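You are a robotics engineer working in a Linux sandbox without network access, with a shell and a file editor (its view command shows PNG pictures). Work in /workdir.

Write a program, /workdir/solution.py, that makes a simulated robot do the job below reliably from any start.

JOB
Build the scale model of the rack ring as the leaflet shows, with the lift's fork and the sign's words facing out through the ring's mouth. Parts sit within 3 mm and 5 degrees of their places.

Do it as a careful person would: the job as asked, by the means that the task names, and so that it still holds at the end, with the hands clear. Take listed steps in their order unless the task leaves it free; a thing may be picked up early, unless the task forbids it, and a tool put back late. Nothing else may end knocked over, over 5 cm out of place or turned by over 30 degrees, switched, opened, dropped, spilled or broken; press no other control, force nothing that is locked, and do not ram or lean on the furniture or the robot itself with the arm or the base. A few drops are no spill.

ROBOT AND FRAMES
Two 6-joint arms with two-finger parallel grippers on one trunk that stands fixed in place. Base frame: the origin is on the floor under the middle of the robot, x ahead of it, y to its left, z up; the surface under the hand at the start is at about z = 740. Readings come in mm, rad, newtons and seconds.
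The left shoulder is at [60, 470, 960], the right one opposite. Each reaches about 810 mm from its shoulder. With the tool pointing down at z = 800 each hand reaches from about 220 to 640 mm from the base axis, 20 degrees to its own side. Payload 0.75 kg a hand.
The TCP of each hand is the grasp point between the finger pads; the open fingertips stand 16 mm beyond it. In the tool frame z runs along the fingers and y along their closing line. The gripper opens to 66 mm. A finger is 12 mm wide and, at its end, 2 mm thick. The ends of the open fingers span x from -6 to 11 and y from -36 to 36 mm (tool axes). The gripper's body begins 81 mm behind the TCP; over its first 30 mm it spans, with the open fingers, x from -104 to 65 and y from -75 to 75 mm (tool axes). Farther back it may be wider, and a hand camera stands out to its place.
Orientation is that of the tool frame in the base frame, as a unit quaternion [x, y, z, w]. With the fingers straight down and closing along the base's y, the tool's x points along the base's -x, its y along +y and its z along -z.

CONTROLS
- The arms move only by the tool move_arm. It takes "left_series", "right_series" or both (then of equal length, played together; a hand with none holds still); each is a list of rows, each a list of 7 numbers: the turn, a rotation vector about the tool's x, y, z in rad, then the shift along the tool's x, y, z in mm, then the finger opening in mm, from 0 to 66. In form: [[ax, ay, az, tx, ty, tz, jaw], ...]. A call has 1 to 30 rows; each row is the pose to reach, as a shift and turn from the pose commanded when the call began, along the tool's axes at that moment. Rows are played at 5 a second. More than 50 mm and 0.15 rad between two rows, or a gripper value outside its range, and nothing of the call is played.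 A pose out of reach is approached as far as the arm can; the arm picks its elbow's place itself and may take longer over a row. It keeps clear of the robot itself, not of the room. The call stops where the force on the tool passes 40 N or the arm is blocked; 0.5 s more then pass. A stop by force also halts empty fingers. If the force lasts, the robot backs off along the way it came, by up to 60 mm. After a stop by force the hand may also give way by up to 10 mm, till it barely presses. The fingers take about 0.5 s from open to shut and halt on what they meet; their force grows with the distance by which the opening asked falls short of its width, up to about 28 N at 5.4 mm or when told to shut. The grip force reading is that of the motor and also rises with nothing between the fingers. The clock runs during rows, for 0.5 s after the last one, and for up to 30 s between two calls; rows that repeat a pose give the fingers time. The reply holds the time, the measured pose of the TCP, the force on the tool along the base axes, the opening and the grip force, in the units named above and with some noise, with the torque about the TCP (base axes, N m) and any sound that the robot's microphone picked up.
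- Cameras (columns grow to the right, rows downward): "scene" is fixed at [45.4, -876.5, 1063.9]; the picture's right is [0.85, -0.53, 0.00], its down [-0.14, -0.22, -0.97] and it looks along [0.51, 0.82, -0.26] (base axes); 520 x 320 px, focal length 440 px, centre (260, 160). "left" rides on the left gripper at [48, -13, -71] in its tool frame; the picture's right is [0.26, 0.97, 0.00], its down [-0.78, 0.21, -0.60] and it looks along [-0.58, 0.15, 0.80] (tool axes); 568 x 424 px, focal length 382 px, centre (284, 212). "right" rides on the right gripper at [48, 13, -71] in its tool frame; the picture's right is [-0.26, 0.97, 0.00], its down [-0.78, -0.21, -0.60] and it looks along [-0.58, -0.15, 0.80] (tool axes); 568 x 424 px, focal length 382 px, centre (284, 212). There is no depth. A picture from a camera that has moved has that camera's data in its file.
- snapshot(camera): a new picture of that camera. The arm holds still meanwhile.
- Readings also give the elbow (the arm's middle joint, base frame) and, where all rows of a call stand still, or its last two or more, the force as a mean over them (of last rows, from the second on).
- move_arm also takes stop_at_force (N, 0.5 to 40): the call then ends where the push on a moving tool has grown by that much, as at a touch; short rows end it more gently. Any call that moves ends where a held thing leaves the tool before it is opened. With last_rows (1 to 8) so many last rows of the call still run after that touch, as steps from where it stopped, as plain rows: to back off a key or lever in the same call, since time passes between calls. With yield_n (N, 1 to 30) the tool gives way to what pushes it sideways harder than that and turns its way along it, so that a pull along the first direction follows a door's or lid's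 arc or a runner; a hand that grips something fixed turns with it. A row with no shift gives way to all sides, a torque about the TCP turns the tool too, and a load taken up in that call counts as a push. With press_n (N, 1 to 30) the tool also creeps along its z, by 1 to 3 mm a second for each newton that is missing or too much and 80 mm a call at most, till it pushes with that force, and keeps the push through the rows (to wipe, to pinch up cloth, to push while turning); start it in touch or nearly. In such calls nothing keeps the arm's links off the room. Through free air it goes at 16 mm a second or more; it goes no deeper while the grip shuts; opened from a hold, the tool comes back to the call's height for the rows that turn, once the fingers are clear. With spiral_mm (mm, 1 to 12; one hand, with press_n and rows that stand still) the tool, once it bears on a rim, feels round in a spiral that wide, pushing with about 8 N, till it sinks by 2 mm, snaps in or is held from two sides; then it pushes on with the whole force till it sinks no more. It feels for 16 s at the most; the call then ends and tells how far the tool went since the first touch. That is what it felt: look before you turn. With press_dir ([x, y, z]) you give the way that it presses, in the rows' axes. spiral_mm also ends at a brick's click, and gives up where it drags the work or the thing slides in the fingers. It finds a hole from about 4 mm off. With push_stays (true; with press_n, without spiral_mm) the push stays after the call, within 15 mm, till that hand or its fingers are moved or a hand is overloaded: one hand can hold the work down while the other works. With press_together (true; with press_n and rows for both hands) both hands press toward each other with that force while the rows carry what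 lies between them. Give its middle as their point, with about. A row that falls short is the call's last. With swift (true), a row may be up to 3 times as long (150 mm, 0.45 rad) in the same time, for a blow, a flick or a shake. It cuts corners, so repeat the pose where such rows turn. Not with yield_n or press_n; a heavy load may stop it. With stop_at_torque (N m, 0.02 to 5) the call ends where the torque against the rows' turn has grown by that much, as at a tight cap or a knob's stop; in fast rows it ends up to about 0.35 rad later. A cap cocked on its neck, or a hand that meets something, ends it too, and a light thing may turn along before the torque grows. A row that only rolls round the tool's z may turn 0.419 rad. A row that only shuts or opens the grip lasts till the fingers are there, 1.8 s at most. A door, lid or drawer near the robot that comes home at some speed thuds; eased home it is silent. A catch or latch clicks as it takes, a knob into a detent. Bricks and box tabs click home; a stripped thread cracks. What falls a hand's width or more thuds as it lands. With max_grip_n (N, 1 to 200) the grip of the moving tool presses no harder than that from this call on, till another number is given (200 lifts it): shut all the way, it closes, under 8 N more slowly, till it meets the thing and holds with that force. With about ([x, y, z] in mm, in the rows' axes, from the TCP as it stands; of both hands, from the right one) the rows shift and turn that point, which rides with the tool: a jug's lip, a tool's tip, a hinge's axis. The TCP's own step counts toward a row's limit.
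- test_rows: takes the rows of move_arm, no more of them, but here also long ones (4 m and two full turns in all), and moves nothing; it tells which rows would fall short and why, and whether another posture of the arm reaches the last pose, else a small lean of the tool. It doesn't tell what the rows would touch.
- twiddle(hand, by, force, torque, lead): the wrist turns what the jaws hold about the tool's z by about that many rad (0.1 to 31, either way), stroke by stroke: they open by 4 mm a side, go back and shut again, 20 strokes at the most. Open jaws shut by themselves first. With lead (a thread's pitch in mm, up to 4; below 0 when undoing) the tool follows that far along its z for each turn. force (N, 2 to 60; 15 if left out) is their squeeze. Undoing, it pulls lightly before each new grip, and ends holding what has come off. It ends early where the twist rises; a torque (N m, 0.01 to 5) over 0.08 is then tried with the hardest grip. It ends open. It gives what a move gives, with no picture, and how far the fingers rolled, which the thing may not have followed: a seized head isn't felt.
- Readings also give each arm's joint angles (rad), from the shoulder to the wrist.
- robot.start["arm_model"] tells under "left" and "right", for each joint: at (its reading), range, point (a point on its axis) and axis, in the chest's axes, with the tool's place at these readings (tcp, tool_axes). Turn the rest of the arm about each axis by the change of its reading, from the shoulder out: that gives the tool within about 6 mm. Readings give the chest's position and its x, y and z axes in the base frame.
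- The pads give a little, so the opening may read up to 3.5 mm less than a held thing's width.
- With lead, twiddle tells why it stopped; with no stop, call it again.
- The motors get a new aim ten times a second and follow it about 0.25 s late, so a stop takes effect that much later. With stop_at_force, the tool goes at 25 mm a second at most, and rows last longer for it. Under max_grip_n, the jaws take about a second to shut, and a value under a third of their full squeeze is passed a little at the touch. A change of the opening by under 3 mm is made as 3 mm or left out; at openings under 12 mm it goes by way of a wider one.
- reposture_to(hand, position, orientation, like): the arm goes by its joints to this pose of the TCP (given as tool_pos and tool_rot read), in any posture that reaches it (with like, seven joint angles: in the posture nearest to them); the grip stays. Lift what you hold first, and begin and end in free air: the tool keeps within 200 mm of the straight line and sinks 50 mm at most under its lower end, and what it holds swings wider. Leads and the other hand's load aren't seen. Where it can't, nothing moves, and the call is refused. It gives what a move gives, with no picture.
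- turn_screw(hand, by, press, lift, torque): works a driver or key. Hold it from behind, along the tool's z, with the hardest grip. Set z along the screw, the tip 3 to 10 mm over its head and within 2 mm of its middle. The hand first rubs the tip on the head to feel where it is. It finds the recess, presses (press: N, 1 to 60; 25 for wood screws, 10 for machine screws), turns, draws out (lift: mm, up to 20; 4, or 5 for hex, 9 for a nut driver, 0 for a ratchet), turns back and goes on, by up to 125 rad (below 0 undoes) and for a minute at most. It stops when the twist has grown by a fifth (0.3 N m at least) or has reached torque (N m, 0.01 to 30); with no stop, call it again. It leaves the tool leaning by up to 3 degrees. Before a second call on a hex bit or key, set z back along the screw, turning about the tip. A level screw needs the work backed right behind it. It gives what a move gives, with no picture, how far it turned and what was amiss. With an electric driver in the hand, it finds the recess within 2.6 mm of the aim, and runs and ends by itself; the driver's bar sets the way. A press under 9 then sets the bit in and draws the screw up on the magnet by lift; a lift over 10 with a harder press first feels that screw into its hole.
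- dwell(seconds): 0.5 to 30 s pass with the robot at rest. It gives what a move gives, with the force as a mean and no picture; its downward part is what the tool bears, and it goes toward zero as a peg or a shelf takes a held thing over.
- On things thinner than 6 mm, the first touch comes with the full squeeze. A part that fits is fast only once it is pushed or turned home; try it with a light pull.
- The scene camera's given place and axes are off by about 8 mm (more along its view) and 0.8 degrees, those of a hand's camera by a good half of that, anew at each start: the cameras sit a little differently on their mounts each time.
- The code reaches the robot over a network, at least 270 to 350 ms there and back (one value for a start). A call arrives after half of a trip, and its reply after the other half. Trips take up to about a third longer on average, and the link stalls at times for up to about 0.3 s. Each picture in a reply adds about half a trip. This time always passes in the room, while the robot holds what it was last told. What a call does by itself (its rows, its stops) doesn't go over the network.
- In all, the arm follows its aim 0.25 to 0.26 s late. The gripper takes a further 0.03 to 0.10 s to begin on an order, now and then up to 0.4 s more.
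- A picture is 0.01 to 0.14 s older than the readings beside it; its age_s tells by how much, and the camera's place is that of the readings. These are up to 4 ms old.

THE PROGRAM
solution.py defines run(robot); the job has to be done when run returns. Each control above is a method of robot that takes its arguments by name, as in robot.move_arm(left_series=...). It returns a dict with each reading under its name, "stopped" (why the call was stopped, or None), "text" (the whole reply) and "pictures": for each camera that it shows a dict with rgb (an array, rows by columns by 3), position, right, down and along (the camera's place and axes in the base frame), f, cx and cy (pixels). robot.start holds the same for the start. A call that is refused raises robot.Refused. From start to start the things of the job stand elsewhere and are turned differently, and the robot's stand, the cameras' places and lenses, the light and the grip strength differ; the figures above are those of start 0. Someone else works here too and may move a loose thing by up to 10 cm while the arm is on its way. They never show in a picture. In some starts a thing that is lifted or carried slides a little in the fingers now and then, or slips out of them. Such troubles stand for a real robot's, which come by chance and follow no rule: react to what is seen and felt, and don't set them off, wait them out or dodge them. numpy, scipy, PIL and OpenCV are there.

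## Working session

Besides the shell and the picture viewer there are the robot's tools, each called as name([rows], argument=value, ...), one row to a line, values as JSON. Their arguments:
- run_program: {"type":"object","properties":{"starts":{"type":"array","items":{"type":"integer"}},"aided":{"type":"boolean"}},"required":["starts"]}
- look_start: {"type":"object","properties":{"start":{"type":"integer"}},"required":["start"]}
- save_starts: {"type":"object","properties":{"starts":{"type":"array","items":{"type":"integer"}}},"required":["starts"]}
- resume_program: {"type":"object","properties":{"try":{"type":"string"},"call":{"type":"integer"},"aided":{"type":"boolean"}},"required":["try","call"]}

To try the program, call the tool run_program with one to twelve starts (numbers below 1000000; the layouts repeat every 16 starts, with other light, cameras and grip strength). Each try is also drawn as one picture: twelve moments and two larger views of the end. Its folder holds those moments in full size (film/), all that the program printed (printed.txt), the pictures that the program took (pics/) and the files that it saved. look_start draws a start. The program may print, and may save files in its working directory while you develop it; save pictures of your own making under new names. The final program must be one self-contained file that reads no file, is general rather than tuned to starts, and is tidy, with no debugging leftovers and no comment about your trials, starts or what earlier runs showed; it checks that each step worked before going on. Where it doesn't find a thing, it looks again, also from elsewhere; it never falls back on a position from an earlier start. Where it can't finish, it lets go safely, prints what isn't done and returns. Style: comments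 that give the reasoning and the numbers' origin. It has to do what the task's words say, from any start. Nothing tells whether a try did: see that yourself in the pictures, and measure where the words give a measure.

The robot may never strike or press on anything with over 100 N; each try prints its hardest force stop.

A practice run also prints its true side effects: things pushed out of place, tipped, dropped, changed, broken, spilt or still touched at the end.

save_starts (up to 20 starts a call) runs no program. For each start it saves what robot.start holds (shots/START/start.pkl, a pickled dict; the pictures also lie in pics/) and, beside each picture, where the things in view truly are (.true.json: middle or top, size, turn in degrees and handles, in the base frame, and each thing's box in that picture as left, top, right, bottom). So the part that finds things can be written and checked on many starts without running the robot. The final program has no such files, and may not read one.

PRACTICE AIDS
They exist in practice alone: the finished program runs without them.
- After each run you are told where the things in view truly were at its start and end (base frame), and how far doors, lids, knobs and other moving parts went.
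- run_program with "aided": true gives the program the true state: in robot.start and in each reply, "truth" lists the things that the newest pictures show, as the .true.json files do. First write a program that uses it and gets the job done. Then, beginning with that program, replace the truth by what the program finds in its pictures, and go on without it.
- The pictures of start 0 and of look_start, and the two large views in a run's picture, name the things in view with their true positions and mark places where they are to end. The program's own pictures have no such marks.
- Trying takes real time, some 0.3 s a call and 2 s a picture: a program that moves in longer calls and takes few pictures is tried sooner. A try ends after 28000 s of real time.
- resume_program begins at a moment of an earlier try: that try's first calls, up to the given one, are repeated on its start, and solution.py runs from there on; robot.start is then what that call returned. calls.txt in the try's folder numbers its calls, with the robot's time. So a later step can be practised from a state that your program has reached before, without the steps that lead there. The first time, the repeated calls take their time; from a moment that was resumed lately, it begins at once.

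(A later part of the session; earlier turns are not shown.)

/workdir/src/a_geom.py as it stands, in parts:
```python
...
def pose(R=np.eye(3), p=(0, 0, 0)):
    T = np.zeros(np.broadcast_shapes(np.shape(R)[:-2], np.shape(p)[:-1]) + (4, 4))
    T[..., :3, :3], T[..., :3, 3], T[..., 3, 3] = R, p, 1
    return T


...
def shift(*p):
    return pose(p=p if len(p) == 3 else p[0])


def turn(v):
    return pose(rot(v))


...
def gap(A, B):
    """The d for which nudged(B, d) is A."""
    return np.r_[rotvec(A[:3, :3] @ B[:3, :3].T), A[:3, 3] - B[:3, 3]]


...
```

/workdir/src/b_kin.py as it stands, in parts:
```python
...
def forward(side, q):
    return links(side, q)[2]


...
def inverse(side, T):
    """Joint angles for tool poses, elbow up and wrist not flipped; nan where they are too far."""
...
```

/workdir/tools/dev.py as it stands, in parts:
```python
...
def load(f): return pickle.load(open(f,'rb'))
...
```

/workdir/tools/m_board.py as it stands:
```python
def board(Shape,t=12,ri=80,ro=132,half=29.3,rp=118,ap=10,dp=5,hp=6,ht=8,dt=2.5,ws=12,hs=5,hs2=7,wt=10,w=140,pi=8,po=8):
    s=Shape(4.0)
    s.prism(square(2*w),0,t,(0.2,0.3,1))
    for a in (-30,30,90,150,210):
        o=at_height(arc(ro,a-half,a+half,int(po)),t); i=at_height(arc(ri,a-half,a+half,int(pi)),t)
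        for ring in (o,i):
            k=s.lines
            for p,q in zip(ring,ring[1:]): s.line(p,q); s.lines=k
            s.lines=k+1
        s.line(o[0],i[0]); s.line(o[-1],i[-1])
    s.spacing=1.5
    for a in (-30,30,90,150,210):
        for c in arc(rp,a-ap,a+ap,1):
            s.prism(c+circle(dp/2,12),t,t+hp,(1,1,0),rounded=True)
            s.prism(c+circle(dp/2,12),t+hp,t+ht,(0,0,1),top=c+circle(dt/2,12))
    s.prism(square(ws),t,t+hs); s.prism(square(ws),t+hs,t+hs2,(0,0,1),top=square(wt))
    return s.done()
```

```bash
cd /workdir && cat src/e_fit.py src/g_world.py tools/x_fric.py tools/dev.py tools/layout.py tools/mk.sh
```

```text
# ======================================================================================
# Fitting shapes to pictures by their edges
# ======================================================================================

class Var:
    """A pose that a fit may change, with what is known of it beforehand.

    spread is (turn in rad, shift in mm), six such numbers, or a covariance; None holds it fixed."""

    def __init__(self, T, spread=None):
        self.T, self.prior = T.copy(), T.copy()
        self.cov = None if spread is None else np.asarray(spread, float)
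        if spread is not None and self.cov.ndim == 1:
            self.cov = np.diag(np.repeat(self.cov, 6 // len(self.cov)) ** 2)
        self.free = spread is not None
        self.info = np.linalg.inv(self.cov) if self.free else None


def product(chain):
    T = np.eye(4)
    for var in chain:
        T = T @ var.T
    return T


class Picture:
    """One picture, with its gradients in brightness and two colour differences."""

    # Colour differences are weighted up: white parts on pale wood differ mostly in hue.
    MIX = np.array([[0.333, 0.333, 0.333], [0.7, -0.7, 0], [0.5, 0.5, -1.0]], np.float32)

    def __init__(self, shot):
        self.rgb = np.asarray(shot["rgb"], np.uint8)
        self.f, self.c = float(shot["f"]), np.array([shot["cx"], shot["cy"]]) - 0.5
        axes = np.c_[shot["right"], shot["down"], shot["along"]]
        self.given = pose(Rotation.from_matrix(axes).as_matrix(), shot["position"])
        self.size = np.array(self.rgb.shape[1::-1])
        image = cv2.GaussianBlur(self.rgb.astype(np.float32) @ self.MIX.T, (0, 0), 0.6)
        self.gx = cv2.Sobel(image, -1, 1, 0, scale=1 / 8)
        self.gy = cv2.Sobel(image, -1, 0, 1, scale=1 / 8)
        self.grain = max(0.7, float(np.percentile(np.hypot(norm(self.gx), norm(self.gy)), 40)))
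        self.fields = {}

    def field(self, blur):
        """Thin edges as unit numbers of twice their angle, blurred so that a lone edge still gives 1.

        Summed along a shape's edges, true edges add up while clutter cancels out."""
        if blur not in self.fields:
            g = (self.gx * self.gx - self.gy * self.gy).sum(2) + 2j * (self.gx * self.gy).sum(2)
            size, angle = np.sqrt(np.abs(g)).astype(np.float32), np.angle(g) / 2
            rows, columns = np.indices(size.shape, np.float32)
            du, dv = np.cos(angle).astype(np.float32), np.sin(angle).astype(np.float32)
            for sign in (1, -1):
                beside = cv2.remap(np.sqrt(np.abs(g)).astype(np.float32), columns + sign * du, rows + sign * dv,
                                   cv2.INTER_LINEAR)
                size = size * (size >= beside)
            size = np.maximum(size - 1.8 * self.grain, 0)
            thin = size / (size + 2.0) * np.exp(2j * angle)
            soft = [cv2.GaussianBlur(part.astype(np.float32), (0, 0), blur) for part in (thin.real, thin.imag)]
            soft = (soft[0] + 1j * soft[1]) * blur * 2.5
            self.fields[blur] = np.pad(soft / np.maximum(np.abs(soft), 1), 1).astype(np.complex64)
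        return self.fields[blur]

    def agreement(self, uv, normal, blur):
        """From -1 to 1: how well the picture shows an edge with this normal at these pixels."""
        at = np.clip(np.rint(uv).astype(int) + 1, 0, self.size + 1)
        return (self.field(blur)[at[..., 1], at[..., 0]] * (normal[..., 0] - 1j * normal[..., 1]) ** 2).real

    def project(self, P):
        """Pixels of points given in the camera's frame."""
        return self.f * P[..., :2] / np.maximum(P[..., 2:], 1.0) + self.c

    def inside(self, uv, margin=2):
        return ((uv > margin) & (uv < self.size - 1 - margin)).all(-1)

    def edges_near(self, uv, normal, reach, most=4):
        """The strongest edges across each normal: their offsets (px) and their credibility (0 to 1)."""
        steps = np.arange(-reach - 1, reach + 2)
        along = normal[:, ::-1] * [-1, 1]
        across, askew = 0, 0
        for side in (-1.2, 0, 1.2):  # a short stretch of the edge evens out grain and jags
            at = (uv + side * along)[:, None] + steps[:, None] * normal[:, None]
            gx, gy = (cv2.remap(g, at.astype(np.float32), None, cv2.INTER_CUBIC) for g in (self.gx, self.gy))
            across = across + (gx * normal[:, :1, None] + gy * normal[:, 1:, None]) / 3
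            askew = askew + (gx * along[:, :1, None] + gy * along[:, 1:, None]) / 3
        across, askew = norm(across), norm(askew)[:, 1:-1]
        before, here, after = across[:, :-2], across[:, 1:-1], across[:, 2:]
        peak = (here >= before) & (here > after)
        offset = steps[1:-1] + 0.5 * (after - before) / np.maximum(2 * here - before - after, 1e-6)
        strength = np.maximum(here - 2 * askew - 1.2 * self.grain, 0) * peak
        # Sharpening leaves a faint echo beside each strong edge.
        strength *= here > 0.3 * cv2.dilate(here.astype(np.float32), np.ones((1, 7)))
        best = np.argsort(-strength, 1)[:, :most]
        strength = np.take_along_axis(strength, best, 1)
        return np.take_along_axis(offset, best, 1).clip(-reach - 1, reach + 1), strength / (strength + 3.0)


class Sight:
    """One shape in one picture. Camera and shape are each placed by a chain of Vars."""

    def __init__(self, picture, camera, shape, chain, blockers=(), trust=1.0):
        self.picture, self.camera, self.shape, self.chain = picture, camera, shape, chain
        self.blockers, self.trust = blockers, trust  # blockers: (shape, chain, mm to grow it by)

    def relative(self):
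        return inv(product(self.camera)) @ product(self.chain)

    def choose(self):
        """Pick the edge points that can be seen, and weigh them by the length of edge they stand for."""
        shape, picture, M = self.shape, self.picture, self.relative()
        eye, P = inv(M)[:3, 3], carry(M, shape.P)
        facing = np.einsum("nkd,nd->nk", shape.faces, eye - shape.P)
        keep = np.flatnonzero((P[:, 2] > 15) & picture.inside(picture.project(P)) & (facing.prod(1) <= 0))
        keep = keep[~shape.hides(eye, shape.P[keep], -0.12)]
        for other, chain, grow in self.blockers:
            to_other = inv(product(chain)) @ product(self.chain)
            keep = keep[~other.hides(carry(to_other, eye), carry(to_other, shape.P[keep]), grow)]
        uv = picture.project(P[keep])
        along = picture.project(carry(M, shape.P[keep] + 0.1 * shape.step[keep])) - uv
        length, along = 10 * norm(along), unit(along)
        weight = shape.weight[keep] * np.minimum(length / 4, 1)
        if len(keep) > 1:  # two edges within 2.5 px blur into one that lies at neither
            i, j = cKDTree(uv).query_pairs(4.0, output_type="ndarray").T
            apart = np.abs(cross2(along[i], uv[j] - uv[i]))
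            close = (np.abs(cross2(along[i], along[j])) < 0.25) & (apart > 0.35) & (apart < 2.5)
            close &= shape.edge[keep[i]] != shape.edge[keep[j]]
            weight[np.unique(np.r_[i[close], j[close]])] *= 0.25
        self.keep, self.uv, self.weight = keep, uv, weight
        self.normal = along[:, ::-1] * [1, -1]

    def measure(self, reach):
        self.choose()
        self.offset = self.credit = np.zeros((0, 4))
        if len(self.keep):
            self.offset, self.credit = self.picture.edges_near(self.uv, self.normal, reach)

    def errors(self, blur):
        """Per point: how far (px) the matching edge lies along the normal, and how sure the match is."""
        uv = self.picture.project(carry(self.relative(), self.shape.P[self.keep]))
        miss = self.offset - ((uv - self.uv) * self.normal).sum(1)[:, None]
        like = self.credit * np.exp(-0.5 * (miss / blur) ** 2)
        total = like.sum(1)
        return (like * miss).sum(1) / (total + 1e-9), total / (total + 0.12)

    def pulls(self):
        """World points, and the pixels along each normal that a world shift of the point makes."""
        C = product(self.camera)
        P = carry(product(self.chain), self.shape.P[self.keep])
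        Pc = carry(inv(C), P)
        slope = np.c_[self.normal, -(self.normal * Pc[:, :2]).sum(1) / Pc[:, 2]] * self.picture.f / Pc[:, 2:]
        return P, slope @ C[:3, :3].T

    def jacobian(self, index):
        P, slope = self.pulls()
        J = np.zeros((len(P), 6 * len(index)))
        for chain, sign in ((self.chain, 1), (self.camera, -1)):
            parent = np.eye(4)
            for var in chain:
                here = parent @ var.T
                if var.free:
                    k, R = 6 * index[id(var)], parent[:3, :3]
                    J[:, k:k + 6] += sign * np.c_[np.cross(P - here[:3, 3], slope) @ R, slope @ R]
                parent = here
        return J

    def support(self):
        """How many points' worth of edge should show, and the share of it that does."""
        sure = self.errors(0.9)[1]
        return self.weight.sum(), (self.weight * sure).sum() / (self.weight.sum() + 1e-9)


def cross2(a, b):
    return a[..., 0] * b[..., 1] - a[..., 1] * b[..., 0]


def fit(sights, reaches=(10, 6, 4, 3)):
    """Move the free Vars till the shapes' edges lie on the pictures' edges; leaves each Var's cov.

    Every point is drawn softly to all edges near it, and the softness shrinks with the reach."""
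    free = list({id(v): v for s in sights for v in s.camera + s.chain if v.free}.values())
    index = {id(v): k for k, v in enumerate(free)}
    for reach in reaches:
        for s in sights:
            s.measure(reach)
        for blur in np.geomspace(reach / 2, max(reach / 5, 0.6), 5):
            H, g = np.zeros((6 * len(free),) * 2), np.zeros(6 * len(free))
            for k, v in enumerate(free):
                H[6 * k:6 * k + 6, 6 * k:6 * k + 6] = v.info
                g[6 * k:6 * k + 6] = v.info @ gap(v.prior, v.T)
            for s in sights:
                if len(s.keep):
                    miss, sure = s.errors(blur)
                    w = s.weight * sure
                    # Points of one edge share its errors, so a long edge counts less than its points.
                    edge = s.shape.edge[s.keep]
                    w = s.trust * w / (1 + np.bincount(edge, w)[edge] / 12) / (0.6 * blur) ** 2
                    J = s.jacobian(index)
                    H += J.T @ (w[:, None] * J)
                    g += J.T @ (w * miss)
            step = np.linalg.solve(H, g)
            for k, v in enumerate(free):
                v.T = nudged(v.T, step[6 * k:6 * k + 6])
    cov = np.linalg.inv(H)
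    for k, v in enumerate(free):
        v.cov = cov[6 * k:6 * k + 6, 6 * k:6 * k + 6]


def aim_search(sights, turn_by, roll_by, blur=2.0, most=3):
    """The likeliest turns of the camera (up to so many rad) that bring the shapes onto the picture's edges."""
    picture, camera = sights[0].picture, product(sights[0].camera)
    for s in sights:
        s.choose()
    P = np.vstack([carry(s.relative(), s.shape.P[s.keep]) for s in sights])
    normal, weight = np.vstack([s.normal for s in sights]), np.hstack([s.weight for s in sights])
    if len(P) < 5:
        return []
    some = np.linspace(0, len(P) - 1, min(len(P), 260)).astype(int)
    P, normal, weight = P[some], normal[some], weight[some]
    pitch = 1.5 * blur / picture.f
    spread = np.sqrt(np.mean(norm(picture.project(P) - picture.project(P).mean(0)) ** 2)) + 1
    pans = np.arange(-turn_by, turn_by + 1e-9, pitch)
    rolls = np.linspace(-roll_by, roll_by, 1 + 2 * int(np.ceil(roll_by * spread / (1.5 * blur))))
    axis = unit(P.mean(0))
    across = unit(np.cross(Y, axis))
    turns = Rotation.from_rotvec(grid(pans, pans) @ np.array([across, np.cross(axis, across)])).as_matrix()
    score = np.array([picture.agreement(picture.project((P @ rot(axis * roll).T) @ turns.transpose(0, 2, 1)),
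                                        normal, blur) @ weight for roll in rolls])
    best = score.max(0).reshape(len(pans), -1).astype(np.float32)
    peaks = np.flatnonzero(best == cv2.dilate(best, np.ones((5, 5))))
    peaks = peaks[np.argsort(-best.flat[peaks])][:most]
    return [camera @ pose((turns[k] @ rot(axis * rolls[score[:, k].argmax()])).T) for k in peaks]


# ======================================================================================
# The things on the table, their places in the model, and how they may be held
# ======================================================================================

class Thing:
    """turns: how many yaws look alike. holds: (point, closing direction, width, drawback) in its frame.

    entry: offsets from its seat, in its own frame; the last one is where it is lined up."""

    def __init__(self, name, shape, turns=1, holds=(), entry=(), sink=0.0):
        self.name, self.shape, self.turns, self.holds = name, shape, turns, holds
        self.entry, self.sink = np.array(entry, float), sink  # sink: how far it slides onto its partner
        self.T = None  # where it is taken to be; None while that isn't known
        self.seat = None  # its pose on the board, once it is built in
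        dots = np.vstack([shape.corners, shape.P])
        self.dots = dots[np.unique(np.round(dots / 7), axis=0, return_index=True)[1]]

    def alike(self, T):
        return [T @ turn(Z * 2 * np.pi * k / self.turns) for k in range(self.turns)]


def make_things():
    def rack(name, colour, pin_bay=None):
        holds = [(carry(bay_frame(a), [0, PIN_RADIUS - 4, RACK_HEIGHT - 8]), bay_frame(a)[:3, 1], BAY_OUT - BAY_IN + 8,
                  abs(a) / 20) for a in BAYS]
        return Thing(name, rack_shape(colour, pin_bay), 1, holds, [(0, 22, 40), (0, 22, 13), (0, 0, 11)], 8)

    round_holds = [((0, 0, 17), rot(Z * a * DEG) @ X, 30, 0) for a in range(0, 180, 10)]
    things = [
        Thing("board", board_shape()),
        Thing("leaflet", leaflet_shape()),
        Thing("holder", holder_shape()),
        Thing("pedestal", pedestal_shape(), 4, round_holds, [(0, 0, 35), (0, 0, 10)], 7),
        Thing("mast", mast_shape(), 4, [((0, 0, 70), axis, 12, 0) for axis in (X, Y)],
              [(0, 0, 45), (0, 0, SOCKET_DEPTH + 3)], SOCKET_DEPTH),
        Thing("fork", fork_shape(), 1, [((0, SLEEVE_AT, 10), X, 20, 0), ((0, SLEEVE_AT, 12), Y, 20, 0.5)],
              [(0, 0, 78), (0, 0, 53)], 50),
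        Thing("bin", bin_shape(), 2, [((0, 0, 11), X, 19, 0)], [(0, 0, 35), (0, 0, 8)], 4.5),
        *(rack(f"plain rack section {k}", "pale") for k in (1, 2, 3)),
        rack("red-footed rack section", "red", 20),
        rack("green-footed rack section", "green", -20),
        Thing("tie beam", beam_shape(), 2, [((x, 0, 6), Y, 22, abs(x) / 50) for x in (0, -25, 25, -50, 50)],
              [(0, 0, 40), (0, 0, 15)], 12),
        Thing("sign", sign_shape(), 1, [((x, 0, 21), Y, 3, abs(x) / 25) for x in (0, -25, 25)],
              [(0, 0, 35), (0, 0, SLOT_DEPTH + 3)], SLOT_DEPTH)]
    return {thing.name: thing for thing in things}


def seat_of(name):
    """The place on the board of a part, or of the rack section on the field of that name."""
    mast = DECK + 26 - SOCKET_DEPTH
    across = PIN_RADIUS * np.sin(-50 * DEG)  # the top pins stand 50 degrees round from the board's x
    if name in FIELDS:
        return flat(0, 0, DECK, (FIELDS[name] - 90) * DEG) @ shift(0, RACK_RADIUS, 0)
    return shift({"pedestal": (0, 0, DECK), "mast": (0, 0, mast), "fork": (0, -SLEEVE_AT, mast + COLLAR_TOP),
                  "bin": (0, TRAY_AT - SLEEVE_AT, mast + COLLAR_TOP + TRAY_FLOOR),
                  "tie beam": (0, across, DECK + RACK_HEIGHT),
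                  "sign": (0, across, DECK + RACK_HEIGHT + 9 - SLOT_DEPTH)}[name])


def grasps_of(thing):
    """Tool poses in the thing's frame, leaning about the closing line; with widths and drawbacks."""
    poses, widths, drawbacks = [], [], []
    for point, closing, width, drawback in thing.holds:
        for y in (closing, -closing):
            for lean in np.arange(-75, 76, 5) * DEG:
                poses.append(pose(np.c_[np.cross(y, -Z), y, -Z] @ rot(Y * lean), point) @ shift(-PINCH))
                widths.append(width)
                drawbacks.append(drawback + (lean / (40 * DEG)) ** 2)
    return np.array(poses), np.array(widths), np.array(drawbacks)


def stand_shape():
    """The robot's own slab and the columns under its shoulders."""
    s = Shape(1e3)
    s.prism(rect(-500, 172, -620, 620), 770, 835)
    for at in SHOULDER.values():
        s.prism(circle(75, 8) + at[:2], 835, 920)
    return s.done()


STAND = stand_shape()
FAR = 60.0  # gaps wider than this are all alike


def arm_balls(side, Q, jaw):
    """Centres and radii of the balls that stand for an arm and its hand, in each of the postures."""
    _, points, T = links(side, Q)
    hand = hand_balls(side, jaw)
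    shoulder, elbow, wrist = (points[:, k, None] for k in (1, 2, 3))
    u = np.linspace(0, 1, 7)[:-1, None]
    limbs = np.concatenate([elbow + u * (wrist - elbow), elbow + u[1:4] * (shoulder - elbow)], 1)
    return np.concatenate([carry(T, hand[:, :3]), limbs], 1), np.r_[hand[:, 3], [42] * 9], T


def gaps_to(shape, T, centres, radii):
    """Per posture, the least gap between its balls and a shape that stands at T."""
    local = carry(inv(T), centres)
    low, high = shape.corners.min(0), shape.corners.max(0)
    near = np.maximum(low - local, local - high).max(-1) - radii < FAR
    gaps = np.full(near.shape, FAR)
    if near.any():
        gaps[near] = shape.distance(local[near]) - np.broadcast_to(radii, near.shape)[near]
    return np.minimum(gaps.min(-1), FAR)


def clearance(side, Q, jaw, things, load=None, other=None):
    """Per posture, the least gap (mm) to the table, the stand, the things and the other arm's balls.

    load is a held thing's points in the tool's frame."""
    centres, radii, T = arm_balls(side, np.atleast_2d(Q), jaw)
    if load is not None:
        centres, radii = np.concatenate([centres, carry(T, load)], 1), np.r_[radii, np.zeros(len(load))]
    gaps = np.minimum((centres[..., 2] - radii).min(1) - TABLE, gaps_to(STAND, np.eye(4), centres, radii + 10))
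    for thing in things:
        gaps = np.minimum(gaps, gaps_to(thing.shape, thing.T, centres, radii))
    if other is not None:
        for size in np.unique(other[1]):
            apart = cKDTree(other[0][other[1] == size]).query(centres, distance_upper_bound=size + 42 + FAR)[0]
            gaps = np.minimum(gaps, (apart - radii).min(1) - size)
    return gaps


import pickle
def run(robot):
    LOG=[]; cmd={}
    def repo(side,q):
        T=forward(side,q); r=robot.reposture_to(hand=side,position=T[:3,3].tolist(),orientation=Rotation.from_matrix(T[:3,:3]).as_quat().tolist(),like=[q[0],q[1],0.0,*q[2:]]); cmd[side]=q; return r
    def rows(side,Q):
        M=inv(forward(side,cmd[side]))@forward(side,Q); return [[*map(float,rotvec(m[:3,:3])),*map(float,m[:3,3]),66.0] for m in M]
    def play(tag,D):
        D=np.atleast_2d(D); r=robot.move_arm(**{s+'_series':rows(s,q0[s]+D) for s in q0})
        for s in q0: cmd[s]=q0[s]+D[-1]
        LOG.append(dict(tag=tag,D=D,clock=r['clock'],**{s:joints_read(s,r)-q0[s] for s in q0},**{s+'F':r[s+'_contact_force'] for s in q0})); return r
    down=pose(np.diag([-1.,1,-1]))
    q0={'left':inverse('left',shift(450,120,930)@turn(np.array([-0.3,-0.3,0]))@down),'right':inverse('right',shift(380,-330,930)@down)}
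    for s in q0: r=repo(s,q0[s]); print(r['text'][:200])
    one=np.ones(6)*1e-3
    for a,b in ((0,60),(60,0),(0,-60),(-60,0)):
        play('ramp',np.linspace(a,b,6)[1:,None]*one)
        for k in range(5): play('hold',b*one)
    for v in list(range(0,-60,-3))+list(range(-60,1,3)): play('stair',v*one)
    for start in (60,-60):
      for half,n in ((1,28),(2,28),(1,12)):
        play('ramp',np.linspace(0,start,6)[1:,None]*one); play('ramp',np.linspace(start,0,6)[1:,None]*one)
        k=np.arange(n); amp=(1-k/n)*np.where((k//half)%2,1,-1)*np.sign(start)
        play(f'dither{half}_{n}',np.r_[amp,0][:,None]*np.array([14,24,24,14,14,18])*1e-3); play('hold',0*one)
    pickle.dump((q0,LOG),open('fric.pkl','wb'))
    # where does the robot refuse to go?
    def probe(side,T):
        M=inv(forward(side,cmd[side]))@T
        return robot.test_rows(**{side+'_series':[[*map(float,rotvec(M[:3,:3])),*map(float,M[:3,3]),66.0]]})['text']
    for p in ((200,-250,800),(150,-250,900),(120,-200,870),(120,-470,900),(290,30,890),(700,-470,900),(450,100,930),(300,-700,800)):
        print(p,probe('right',shift(p)@down))
    T=forward('right',cmd['right'])
    r=robot.move_arm(right_series=[[0,0,0,-45.0*k,0,0,66] for k in range(1,9)]); print(r['stopped'],'|',r['text'])
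import glob,pickle,sys,os
_ns=globals()
for _f in sorted(glob.glob('/workdir/src/*.py')):
    exec(compile(open(_f).read(),_f,'exec'),_ns)
np.set_printoptions(precision=2,suppress=True,linewidth=200)
def load(f): return pickle.load(open(f,'rb'))
def draw(sights,scale=2,img=None,crop=None):
    p=sights[0].picture
    im=cv2.resize(p.rgb,None,fx=scale,fy=scale,interpolation=cv2.INTER_CUBIC) if img is None else img
    for s in sights:
        s.measure(3)
        if not len(s.keep): continue
        miss,sure=s.errors(0.9)
        for uv,k,w in zip(s.uv,sure,s.weight):
            c=(0,255,0) if k>0.5 else (255,0,0)
            cv2.circle(im,tuple((((uv+0.5)*scale-0.5)*16).astype(int)),16 if scale>1.5 else 8,c,-1,cv2.LINE_AA,4)
    if crop:
        uv=np.vstack([s.uv for s in sights[:1]]); c=(uv.min(0)+uv.max(0))/2*scale if len(uv) else np.array([284,212])*scale
        im=cv2.getRectSubPix(im,(crop,crop),tuple(c))
    return im
def sheet(ims,cols,name='view/a.png'):
    ims=list(ims)
    while len(ims)%cols: ims.append(ims[0]*0)
    cv2.imwrite('/workdir/'+name,np.vstack([np.hstack(ims[i:i+cols]) for i in range(0,len(ims),cols)])[...,::-1])
def true_pose(t): return flat(t['centre'][0],t['centre'][1],t['foot_top_z'][0],t['yaw']*DEG)
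import json
NAMES={'model board':'board','leaflet':'leaflet','model pedestal':'pedestal','model lift mast':'mast','model lift fork':'fork','model bin':'bin','red footed rack section':'red-footed rack section','green footed rack section':'green-footed rack section','model tie beam':'tie beam','model sign':'sign'}
def truth_of(s):
    th={}
    for f in glob.glob(f'/workdir/shots/{s}/pics/*.true.json'):
        for t in json.load(open(f))['things']: th[(t['name'],tuple(t['centre']))]=t
    return list(th.values())
def layout(s,W=None):
    W=W or make_things(); k=0
    for t in sorted(truth_of(s),key=lambda t:t['centre']):
        if t['name']=='rack section': k+=1; W[f'plain rack section {k}'].T=true_pose(t)
        else: W[NAMES[t['name']]].T=true_pose(t)
    W['holder'].T=W['mast'].T@shift(0,0,-4)
    if W['leaflet'].T is None: b=W['board'].T; W['leaflet'].T=flat(b[0,3]+275,b[1,3],TABLE,-90*DEG)
    return W
#!/bin/bash
# builds solution.py from the sources, plus any extra files given
cd /workdir; cat src/*.py "$@" > solution.py; python -c "import ast;ast.parse(open('/workdir/solution.py').read())"
```

```bash
cd /workdir && ls start0/pics runs/007_start6 runs/006_start6 | head -60; cat runs/007_start6/printed.txt | head -30; cat tools/pfit.py tools/cal2.py tools/cal3.py; python -c "
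import json;print(json.dumps(json.load(open('shots/0/pics/000_scene.true.json')))[:3000])" 2>/dev/null || ls shots/0/pics
```

```text
runs/006_start6:
calls.txt
film
film.png
pics
printed.txt
solution.py
v_l000_cal_168_51.pkl
v_l000_cal_168_51.png
v_l001_cal_130_46.pkl
v_l001_cal_130_46.png
v_l002_cal_112_38.pkl
v_l002_cal_112_38.png
v_l003_cal_81_86.pkl
v_l003_cal_81_86.png
v_l004_cal_161_64.pkl
v_l004_cal_161_64.png
v_l005_cal_68_65.pkl
v_l005_cal_68_65.png
v_l006_cal_169_57.pkl
v_l006_cal_169_57.png
v_l007_cal_149_75.pkl
v_l007_cal_149_75.png
v_l008_cal_61_66.pkl
v_l008_cal_61_66.png
v_l009_cal_88_65.pkl
v_l009_cal_88_65.png
v_l010_cal_176_52.pkl
v_l010_cal_176_52.png
v_l011_cal_179_77.pkl
v_l011_cal_179_77.png
v_l012_cal_94_52.pkl
v_l012_cal_94_52.png
v_l013_cal_154_66.pkl
v_l013_cal_154_66.png
v_l014_cal_104_59.pkl
v_l014_cal_104_59.png
v_l015_cal_109_52.pkl
v_l015_cal_109_52.png
v_l016_cal_86_43.pkl
v_l016_cal_86_43.png
v_l017_cal_150_57.pkl
v_l017_cal_150_57.png
v_l018_cal_77_57.pkl
v_l018_cal_77_57.png
v_l019_cal_79_86.pkl
v_l019_cal_79_86.png
v_l020_cal_76_71.pkl
v_l020_cal_76_71.png
v_l021_cal_100_50.pkl
v_l021_cal_100_50.png
v_l022_cal_64_68.pkl
v_l022_cal_64_68.png
v_l023_cal_83_68.pkl
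v_l023_cal_83_68.png
v_l024_cal_101_69.pkl
v_l024_cal_101_69.png
v_l025_cal_147_69.pkl
v_l025_cal_147_69.png
v_l026_cal_87_69.pkl
clock: 1.8
left_tool_pos: [447.4, 119.5, 924.9]
left_tool_rot: [-0.001, 0.98, -0.143, 0.142]
left_contact_force: [0.2, -0.2, 1.8]
left_ft_torque: [0.04, 0.03, 0.05]
left_width: 66.0
left_finger_force:
clock: 3.7
left_tool_pos: [447.4, 119.6, 924.4]
left_tool_rot: [-0.001, 0.98, -0.143, 0.142]
left_contact_force: [-0.2, -0.3, 1.5]
left_ft_torque: [0.03, 0.01, 0.01]
left_width: 66.0
left_finger_force
Traceback (most recent call last):
  File "solution.py", line 879, in run
    play(f'dither{half}_{n}',np.r_[amp,0][:,None]*np.array([14,24,24,14,14,18])*1e-3); play('hold',0*one)
    ~~~~^^^^^^^^^^^^^^^^^^^^^^^^^^^^^^^^^^^^^^^^^^^^^^^^^^^^^^^^^^^^^^^^^^^^^^^^^^^^^
  File "solution.py", line 864, in play
    D=np.atleast_2d(D); r=robot.move_arm(**{s+'_series':rows(s,q0[s]+D) for s in q0})
                          ~~~~~~~~~~~~~~^^^^^^^^^^^^^^^^^^^^^^^^^^^^^^^^^^^^^^^^^^^^^
# offline: fit a shape's dimensions over many views
class Frozen(Shape):
    counts=None
    def count(self,length):
        self.k=getattr(self,'k',-1)+1
        if self.k>=len(Frozen.counts): Frozen.counts.append(Shape.count(self,length))
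        return Frozen.counts[self.k]
def pfit(build,params,names,sights,reaches=(6,4,3,3,3),sig=2.0,verbose=True):
    params=dict(params); p0=dict(params); Frozen.counts=[]
    free=list({id(v): v for s in sights for v in s.camera+s.chain if v.free}.values())
    index={id(v):k for k,v in enumerate(free)}; n=6*len(free); m=len(names)
    for reach in reaches:
        sh=build(Frozen,**params)
        dP=np.array([(build(Frozen,**{**params,k:params[k]+0.01}).P-sh.P)/0.01 for k in names])
        for s in sights: s.shape=sh; s.measure(reach)
        for blur in np.geomspace(reach/2,max(reach/5,0.6),5):
            H=np.zeros((n+m,n+m)); g=np.zeros(n+m)
            for k,v in enumerate(free):
                H[6*k:6*k+6,6*k:6*k+6]=v.info; g[6*k:6*k+6]=v.info@gap(v.prior,v.T)
            for k,nm in enumerate(names): H[n+k,n+k]=1/sig**2; g[n+k]=(p0[nm]-params[nm])/sig**2
            for s in sights:
                if not len(s.keep): continue
                miss,sure=s.errors(blur); w=s.weight*sure; e=s.shape.edge[s.keep]
                w=w/(1+np.bincount(e,w)[e]/12)/(0.6*blur)**2
                _,slope=s.pulls(); sl=slope@product(s.chain)[:3,:3]
                J=np.c_[s.jacobian(index),np.einsum('knd,nd->nk',dP[:,s.keep],sl)]
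                H+=J.T@(w[:,None]*J); g+=J.T@(w*miss)
            st=np.linalg.solve(H,g)
            for k,v in enumerate(free): v.T=nudged(v.T,st[6*k:6*k+6])
            for k,nm in enumerate(names): params[nm]+=st[n+k]; sh.P+=dP[k]*st[n+k]
    C=np.linalg.inv(H)
    if verbose: print(', '.join(f'{nm}={params[nm]:.2f}({np.sqrt(C[n+k,n+k]):.2f})' for k,nm in enumerate(names)))
    return params
def acquire(pic,shape,chain,spread=(4*DEG,8),turn_by=8*DEG,roll_by=6*DEG,blockers=lambda cam:(),blur=3.0):
    cam=Var(pic.given,spread); s=Sight(pic,[cam],shape,chain,blockers(cam)); best=None
    for T in aim_search([s],turn_by,roll_by,blur,4):
        cam.T=T; fit([s],(12,8,5,3)); s.measure(3); n,sh=s.support()
        if best is None or n*(sh-0.3)>best[0]: best=(n*(sh-0.3),cam.T.copy(),n,sh)
    if best: cam.T=best[1]
    s.q=best[2:] if best else (0,0)
    return s
exec(open('/workdir/tools/dev.py').read()); exec(open('/workdir/tools/pfit.py').read()); exec(open('/workdir/tools/m_board.py').read())
from scipy.optimize import least_squares
M0={'left':pose(rot(np.array([-31.19,-24.02,72.45])*DEG),(48.05,-12.8,-70.9)),'right':pose(rot(np.array([-25.71,-33.41,100.87])*DEG),(48.05,12.8,-70.9))}
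cal=[c for c in load('data/cal6.pkl') if c['tag'].startswith('cal') and c['q'][1]>0.5]
cal=[c for c in cal if not (c['side']=='right' and int(c['f'].split('v_r')[1][:3])>=23)]
def model(x,c,src):
    k=0 if c['side']=='left' else 1; p=x[6+18*k:24+18*k]
    q=c['qr'] if src=='read' else inverse(c['side'],c['given']@inv(M0[c['side']]))
    T=forward(c['side'],q+p[:6]); T=nudged(shift(SHOULDER[c['side']]),p[12:])@shift(-SHOULDER[c['side']])@T
    return T@nudged(M0[c['side']],p[6:12])
for c in cal: c['qr']=joints_read(c['side'],c['read'])
def solve(src,base,cal):
    pri=np.r_[1e-4,1e-4,0.02,5,5,5,np.tile(np.r_[[0.05]*5,1e-4,0.03,0.03,0.1,5,5,5,[base*2e-3]*3,[base]*3],2)]
    def res(x,raw=False):
        out=[]
        for c in cal:
            C=nudged(c['B'],x[:6])@inv(c['B'])@c['C']; r=gap(C,model(x,c,src))
            L=np.linalg.cholesky(np.linalg.inv(c['cov']+np.diag([7e-4**2]*3+[0.2**2]*3))).T
            out.append(r if raw else L@r)
        return np.array(out) if raw else np.r_[np.ravel(out),x/pri]
    s=least_squares(res,np.zeros(42),x_scale=pri,loss='soft_l1')
    r=res(s.x,True); print(src,base,'cost',round(s.cost,1),'med',np.median(np.abs(r),0)*np.r_[[1/DEG]*3,1,1,1]*1.48)
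    u=np.r_[[1/DEG]*3,1,1,1]
    print('  board',s.x[:6]*u)
    for k in (0,1): p=s.x[6+18*k:24+18*k]; print('  ',p[:6]/DEG,p[6:12]*u,p[12:]*u)
    return s.x
if __name__=='__main__':
    for src in ('read','given'):
        for base in (1e-3,2): x=solve(src,base,cal)
    x=solve('read',1e-3,cal)
    pickle.dump({s:nudged(M0[s],x[12+18*k:18+18*k]) for k,s in enumerate(('left','right'))},open('data/mount6.pkl','wb'))
__name__='x'; exec(open('/workdir/tools/cal2.py').read())
u=np.r_[[1/DEG]*3,1,1,1]
for side in ('left','right'):
  cs=[c for c in cal if c['side']==side]
  for c in cs:
    c['qg']=inverse(side,c['given']@inv(M0[side])); c['g']=gravity(side,c['qg'])
    qc=inverse(side,pose(c['cmd'][1],c['cmd'][0])); c['e']=c['qr']-qc
  for flex,lash in ((0,0),(1,0),(1,1)):
    pri=np.r_[1e-4,1e-4,1e-4,5,5,5,[0.05]*5,1e-4,0.03,0.03,0.1,5,5,5,[1e-6+flex*0.01]*6,[1e-6+lash*0.1]*6]
    def res(x,raw=False):
        out=[]
        for c in cs:
            C=nudged(c['B'],x[:6])@inv(c['B'])@c['C']
            r=gap(C,forward(side,c['qg']+x[6:12]+x[18:24]*c['g']+x[24:30]*c['e'])@nudged(M0[side],x[12:18]))
            L=np.linalg.cholesky(np.linalg.inv(c['cov']+np.diag([5e-4**2]*3+[0.15**2]*3))).T
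            out.append(r if raw else L@r)
        return np.array(out) if raw else np.r_[np.ravel(out),x/pri]
    s=least_squares(res,np.zeros(30),x_scale=pri,loss='soft_l1'); x=s.x; r=res(x,True)
    print(side,flex,lash,round(s.cost,1),np.median(np.abs(r),0)*u*1.48,'B',x[3:6],'d',x[6:12]/DEG,'M',x[12:18]*u,'flex',x[18:24]*1000,'lash',x[24:])
    if flex and not lash: pickle.dump(nudged(M0[side],x[12:18]),open(f'data/mount6_{side}.pkl','wb'))
  if side=='left':
    for c,rr in zip(cs,r): print(c['tag'],rr*u,np.sqrt(np.diag(c['cov']))*u,c['e']*1000,c['g'][1:5])
{"time_s": 0.0, "things": [{"name": "model board", "centre": [454.0, -16.0, 750.0], "size": [280.0, 280.0, 20.0], "yaw": -177.0, "tilt": 0, "foot_top_z": [740.0, 760.0], "box": [135, 159, 304, 220]}, {"name": "red footed rack section", "centre": [361.0, 467.0, 800.0], "size": [125.0, 54.0, 120.0], "yaw": -127.0, "tilt": 0, "foot_top_z": [740.0, 860.0], "box": [104, 108, 131, 154]}, {"name": "rack section", "centre": [359.0, 260.0, 794.0], "size": [125.0, 54.0, 108.0], "yaw": -23.0, "tilt": 0, "foot_top_z": [740.0, 848.0], "box": [114, 123, 163, 168]}, {"name": "rack section", "centre": [545.0, 402.0, 794.0], "size": [125.0, 54.0, 108.0], "yaw": -11.0, "tilt": 0, "foot_top_z": [740.0, 848.0], "box": [163, 110, 200, 148]}, {"name": "rack section", "centre": [508.0, 233.0, 794.0], "size": [125.0, 54.0, 108.0], "yaw": -138.0, "tilt": 0, "foot_top_z": [740.0, 848.0], "box": [179, 117, 207, 165]}, {"name": "green footed rack section", "centre": [610.0, -384.0, 800.0], "size": [125.0, 54.0, 120.0], "yaw": 82.0, "tilt": 0, "foot_top_z": [740.0, 860.0], "box": [363, 157, 423, 244]}, {"name": "model pedestal", "centre": [506.0, -443.0, 753.0], "size": [42.0, 42.0, 26.0], "yaw": 34.0, "tilt": 0, "foot_top_z": [740.0, 766.0],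 "box": [358, 237, 387, 264]}, {"name": "model lift mast", "centre": [507.0, -230.0, 788.0], "size": [18.0, 18.0, 88.0], "yaw": -90.0, "tilt": 0, "foot_top_z": [744.0, 832.0], "box": [285, 165, 298, 205]}, {"name": "model lift fork", "centre": [655.0, -236.0, 749.0], "size": [26.0, 64.0, 18.0], "yaw": -9.0, "tilt": 0, "foot_top_z": [740.0, 758.0], "box": [338, 185, 365, 204]}, {"name": "model bin", "centre": [373.0, -389.0, 748.0], "size": [20.0, 30.0, 16.0], "yaw": 45.0, "tilt": 0, "foot_top_z": [740.0, 756.0], "box": [269, 251, 291, 269]}, {"name": "model tie beam", "centre": [353.0, -275.0, 744.0], "size": [151.0, 22.0, 9.0], "yaw": -161.0, "tilt": 0, "foot_top_z": [740.0, 749.0], "box": [193, 219, 265, 259]}, {"name": "model sign", "centre": [569.0, -230.0, 760.0], "size": [80.0, 3.0, 32.0], "yaw": -90.0, "tilt": 0, "foot_top_z": [744.0, 776.0], "box": [304, 183, 331, 210]}, {"name": "leaflet", "centre": [732.0, 82.0, 873.0], "size": [420.0, 193.0, 265.0], "yaw": -89.0, "tilt": 0, "foot_top_z": [740.0, 1005.0], "box": [225, 58, 372, 185]}]}
```

View /workdir/start0/pics/000_scene.png

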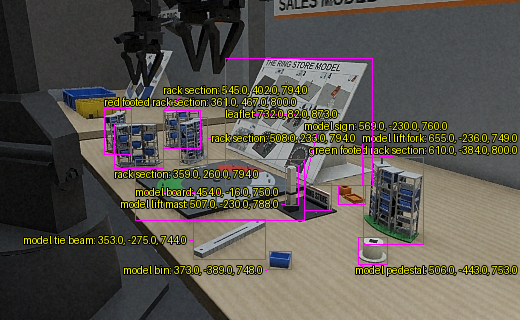

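```bash
cd /workdir && rm -f data/racks.pkl data/small.pkl && python - <<'E'
s=open('tools/x_fric.py').read()
s=s.replace("np.array([14,24,24,14,14,18])*1e-3","np.array([14,22,-22,14,14,18])*1e-3")
s=s.replace("    for start in (60,-60):","    pickle.dump((q0,LOG),open('fric.pkl','wb'))\n    for start in (60,-60):")
s=s.replace("for half,n in ((1,28),(2,28),(1,12)):","for half,n in ((1,28),(2,28),(2,12),(3,28)):")
open('tools/x_fric.py','w').write(s)
E
tools/mk.sh tools/x_fric.py && python - <<'E'
exec(open('/workdir/tools/dev.py').read())
down=pose(np.diag([-1.,1,-1]))
q0={'left':inverse('left',shift(450,120,930)@turn(np.array([-0.3,-0.3,0]))@down),'right':inverse('right',shift(380,-330,930)@down)}
a=np.array([14,22,-22,14,14,18])*1e-3
for s in q0: print(gap(forward(s,q0[s]+a),forward(s,q0[s]-a)))
E
```

```text
[ -0.01   0.05   0.01  -7.71 -18.19  -9.28]
[ 0.01  0.04 -0.02  0.85 16.58 -3.39]
```

run_program(starts=[6], aided=true)

```text
start 6: the program ran to its end; ended at 169 s after 108 calls; force stops 0; side effects: none; picture: runs/008_start6/film.png
truly, at the start (base frame, mm): model board middle [416.0, 24.0, 750.0], turned -94.0 degrees; red footed rack section middle [365.0, 425.0, 800.0], turned -22.0 degrees; rack section middle [275.0, 298.0, 794.0], turned 146.0 degrees; rack section middle [412.0, 287.0, 794.0], turned 90.0 degrees; rack section middle [559.0, 307.0, 794.0], turned 8.0 degrees; green footed rack section middle [600.0, -355.0, 800.0], turned 149.0 degrees; model pedestal middle [354.0, -180.0, 753.0], turned -91.0 degrees; model lift mast middle [457.0, -230.0, 788.0], turned -90.0 degrees; model lift fork middle [328.0, -447.0, 749.0], turned 146.0 degrees; model bin middle [580.0, -157.0, 748.0], turned 84.0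 degrees; model tie beam middle [430.0, -383.0, 744.0], turned 116.0 degrees; model sign middle [519.0, -230.0, 760.0], turned -90.0 degrees
truly, at the end (base frame, mm): model board middle [416.0, 24.0, 750.0], turned -94.0 degrees; red footed rack section middle [365.0, 425.0, 800.0], turned -22.0 degrees; rack section middle [275.0, 298.0, 794.0], turned 146.0 degrees; rack section middle [412.0, 287.0, 794.0], turned 90.0 degrees; rack section middle [559.0, 307.0, 794.0], turned 8.0 degrees; green footed rack section middle [600.0, -355.0, 800.0], turned 149.0 degrees; model pedestal middle [354.0, -180.0, 753.0], turned -91.0 degrees; model lift mast middle [457.0, -230.0, 788.0], turned -90.0 degrees; model lift fork middle [328.0, -447.0, 749.0], turned 146.0 degrees; model bin middle [580.0, -157.0, 748.0], turned 84.0 degrees; model tie beam middle [430.0, -383.0, 744.0], turned 116.0 degrees; model sign middle [519.0, -230.0, 760.0], turned -90.0 degrees; leaflet middle [744.0, -16.0, 873.0], turned -91.0 degrees
clock: 1.8
left_tool_pos: [447.4, 119.5, 924.9]
left_tool_rot: [-0.001, 0.98, -0.143, 0.142]
left_contact_force: [0.2, -0.2, 1.8]
left_ft_torque: [0.04, 0.03, 0.05]
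left_width: 66.0
left_finger_force:
clock: 3.7
left_tool_pos: [447.4, 119.6, 924.4]
left_tool_rot: [-0.001, 0.98, -0.143, 0.142]
left_contact_force: [-0.2, -0.3, 1.5]
left_ft_torque: [0.03, 0.01, 0.01]
left_width: 66.0
left_finger_force
(200, -250, 800) every row is in reach
(150, -250, 900) every row is in reach
(120, -200, 870) every row is in reach
(120, -470, 900) right hand would fall short: row 1 (row 1: the arm would meet the robot's body; short by 59.0 mm and 0.0 rad; no clear posture reaches the last pose from here)
(290, 30, 890) every row is in reach
(700, -470, 900) right hand would fall short: row 1 (row 1: the arm is stretched; short by 57.0 mm and 0.0 rad; no clear posture reaches the last pose from here; it does with the tool turned by [0.0, -0.524, 0.0] rad about the base axes)
(450, 100, 930) right hand would fall short: row 1 (row 1: the arm is stretched; short by 124.0 mm and 0.0 rad; no clear posture reaches the last pose from here)
(300, -700, 800) every row is in reach
None | clock: 169.2
left_tool_pos: [446.7, 122.9, 917.0]
left_tool_rot: [0.0, 0.981, -0.138, 0.138]
left_contact_force: [1.1, -1.4, -0.2]
left_ft_torque: [0.01, -0.07, 0.03]
left_width: 66.0
left_finger_force: 0.0
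left_joint angles: [0.723, 0.38, 0.0, 1.585, 0.037, 0.787, 0.7]
left_elbow: [185.0, 360.0, 1217.1]
right_tool_pos: [620.5, -326.5, 919.8]
right_tool_rot: [0.0, 1.0, -0.002, -0.013]
right_contact_force: [-5.4, -0.9, -0.2]
right_ft_torque: [0.03, -0.06, -0.02]
right_width: 66.0
right_finger_force: 0.0
right_joint angles: [0.25, 1.063, 0.0, 0.286, 0.003, 1.819, 0.25]
right_elbow: [342.1, -398.1, 1053.9]
right hand out of reach, approached as far as the arm can: row 6 (row 6: the arm is stretched; short by 27.0 mm and 0.0 rad)
right joints allow a turn about the tool's z of: [2.793, -3.316]
chest position: [-0.2, 0.3, 960.2]
chest axes: [[1.0, 0.0, 0.0], [0.0, 1.0, 0.0], [0.0, 0.0, 1.0]]
```

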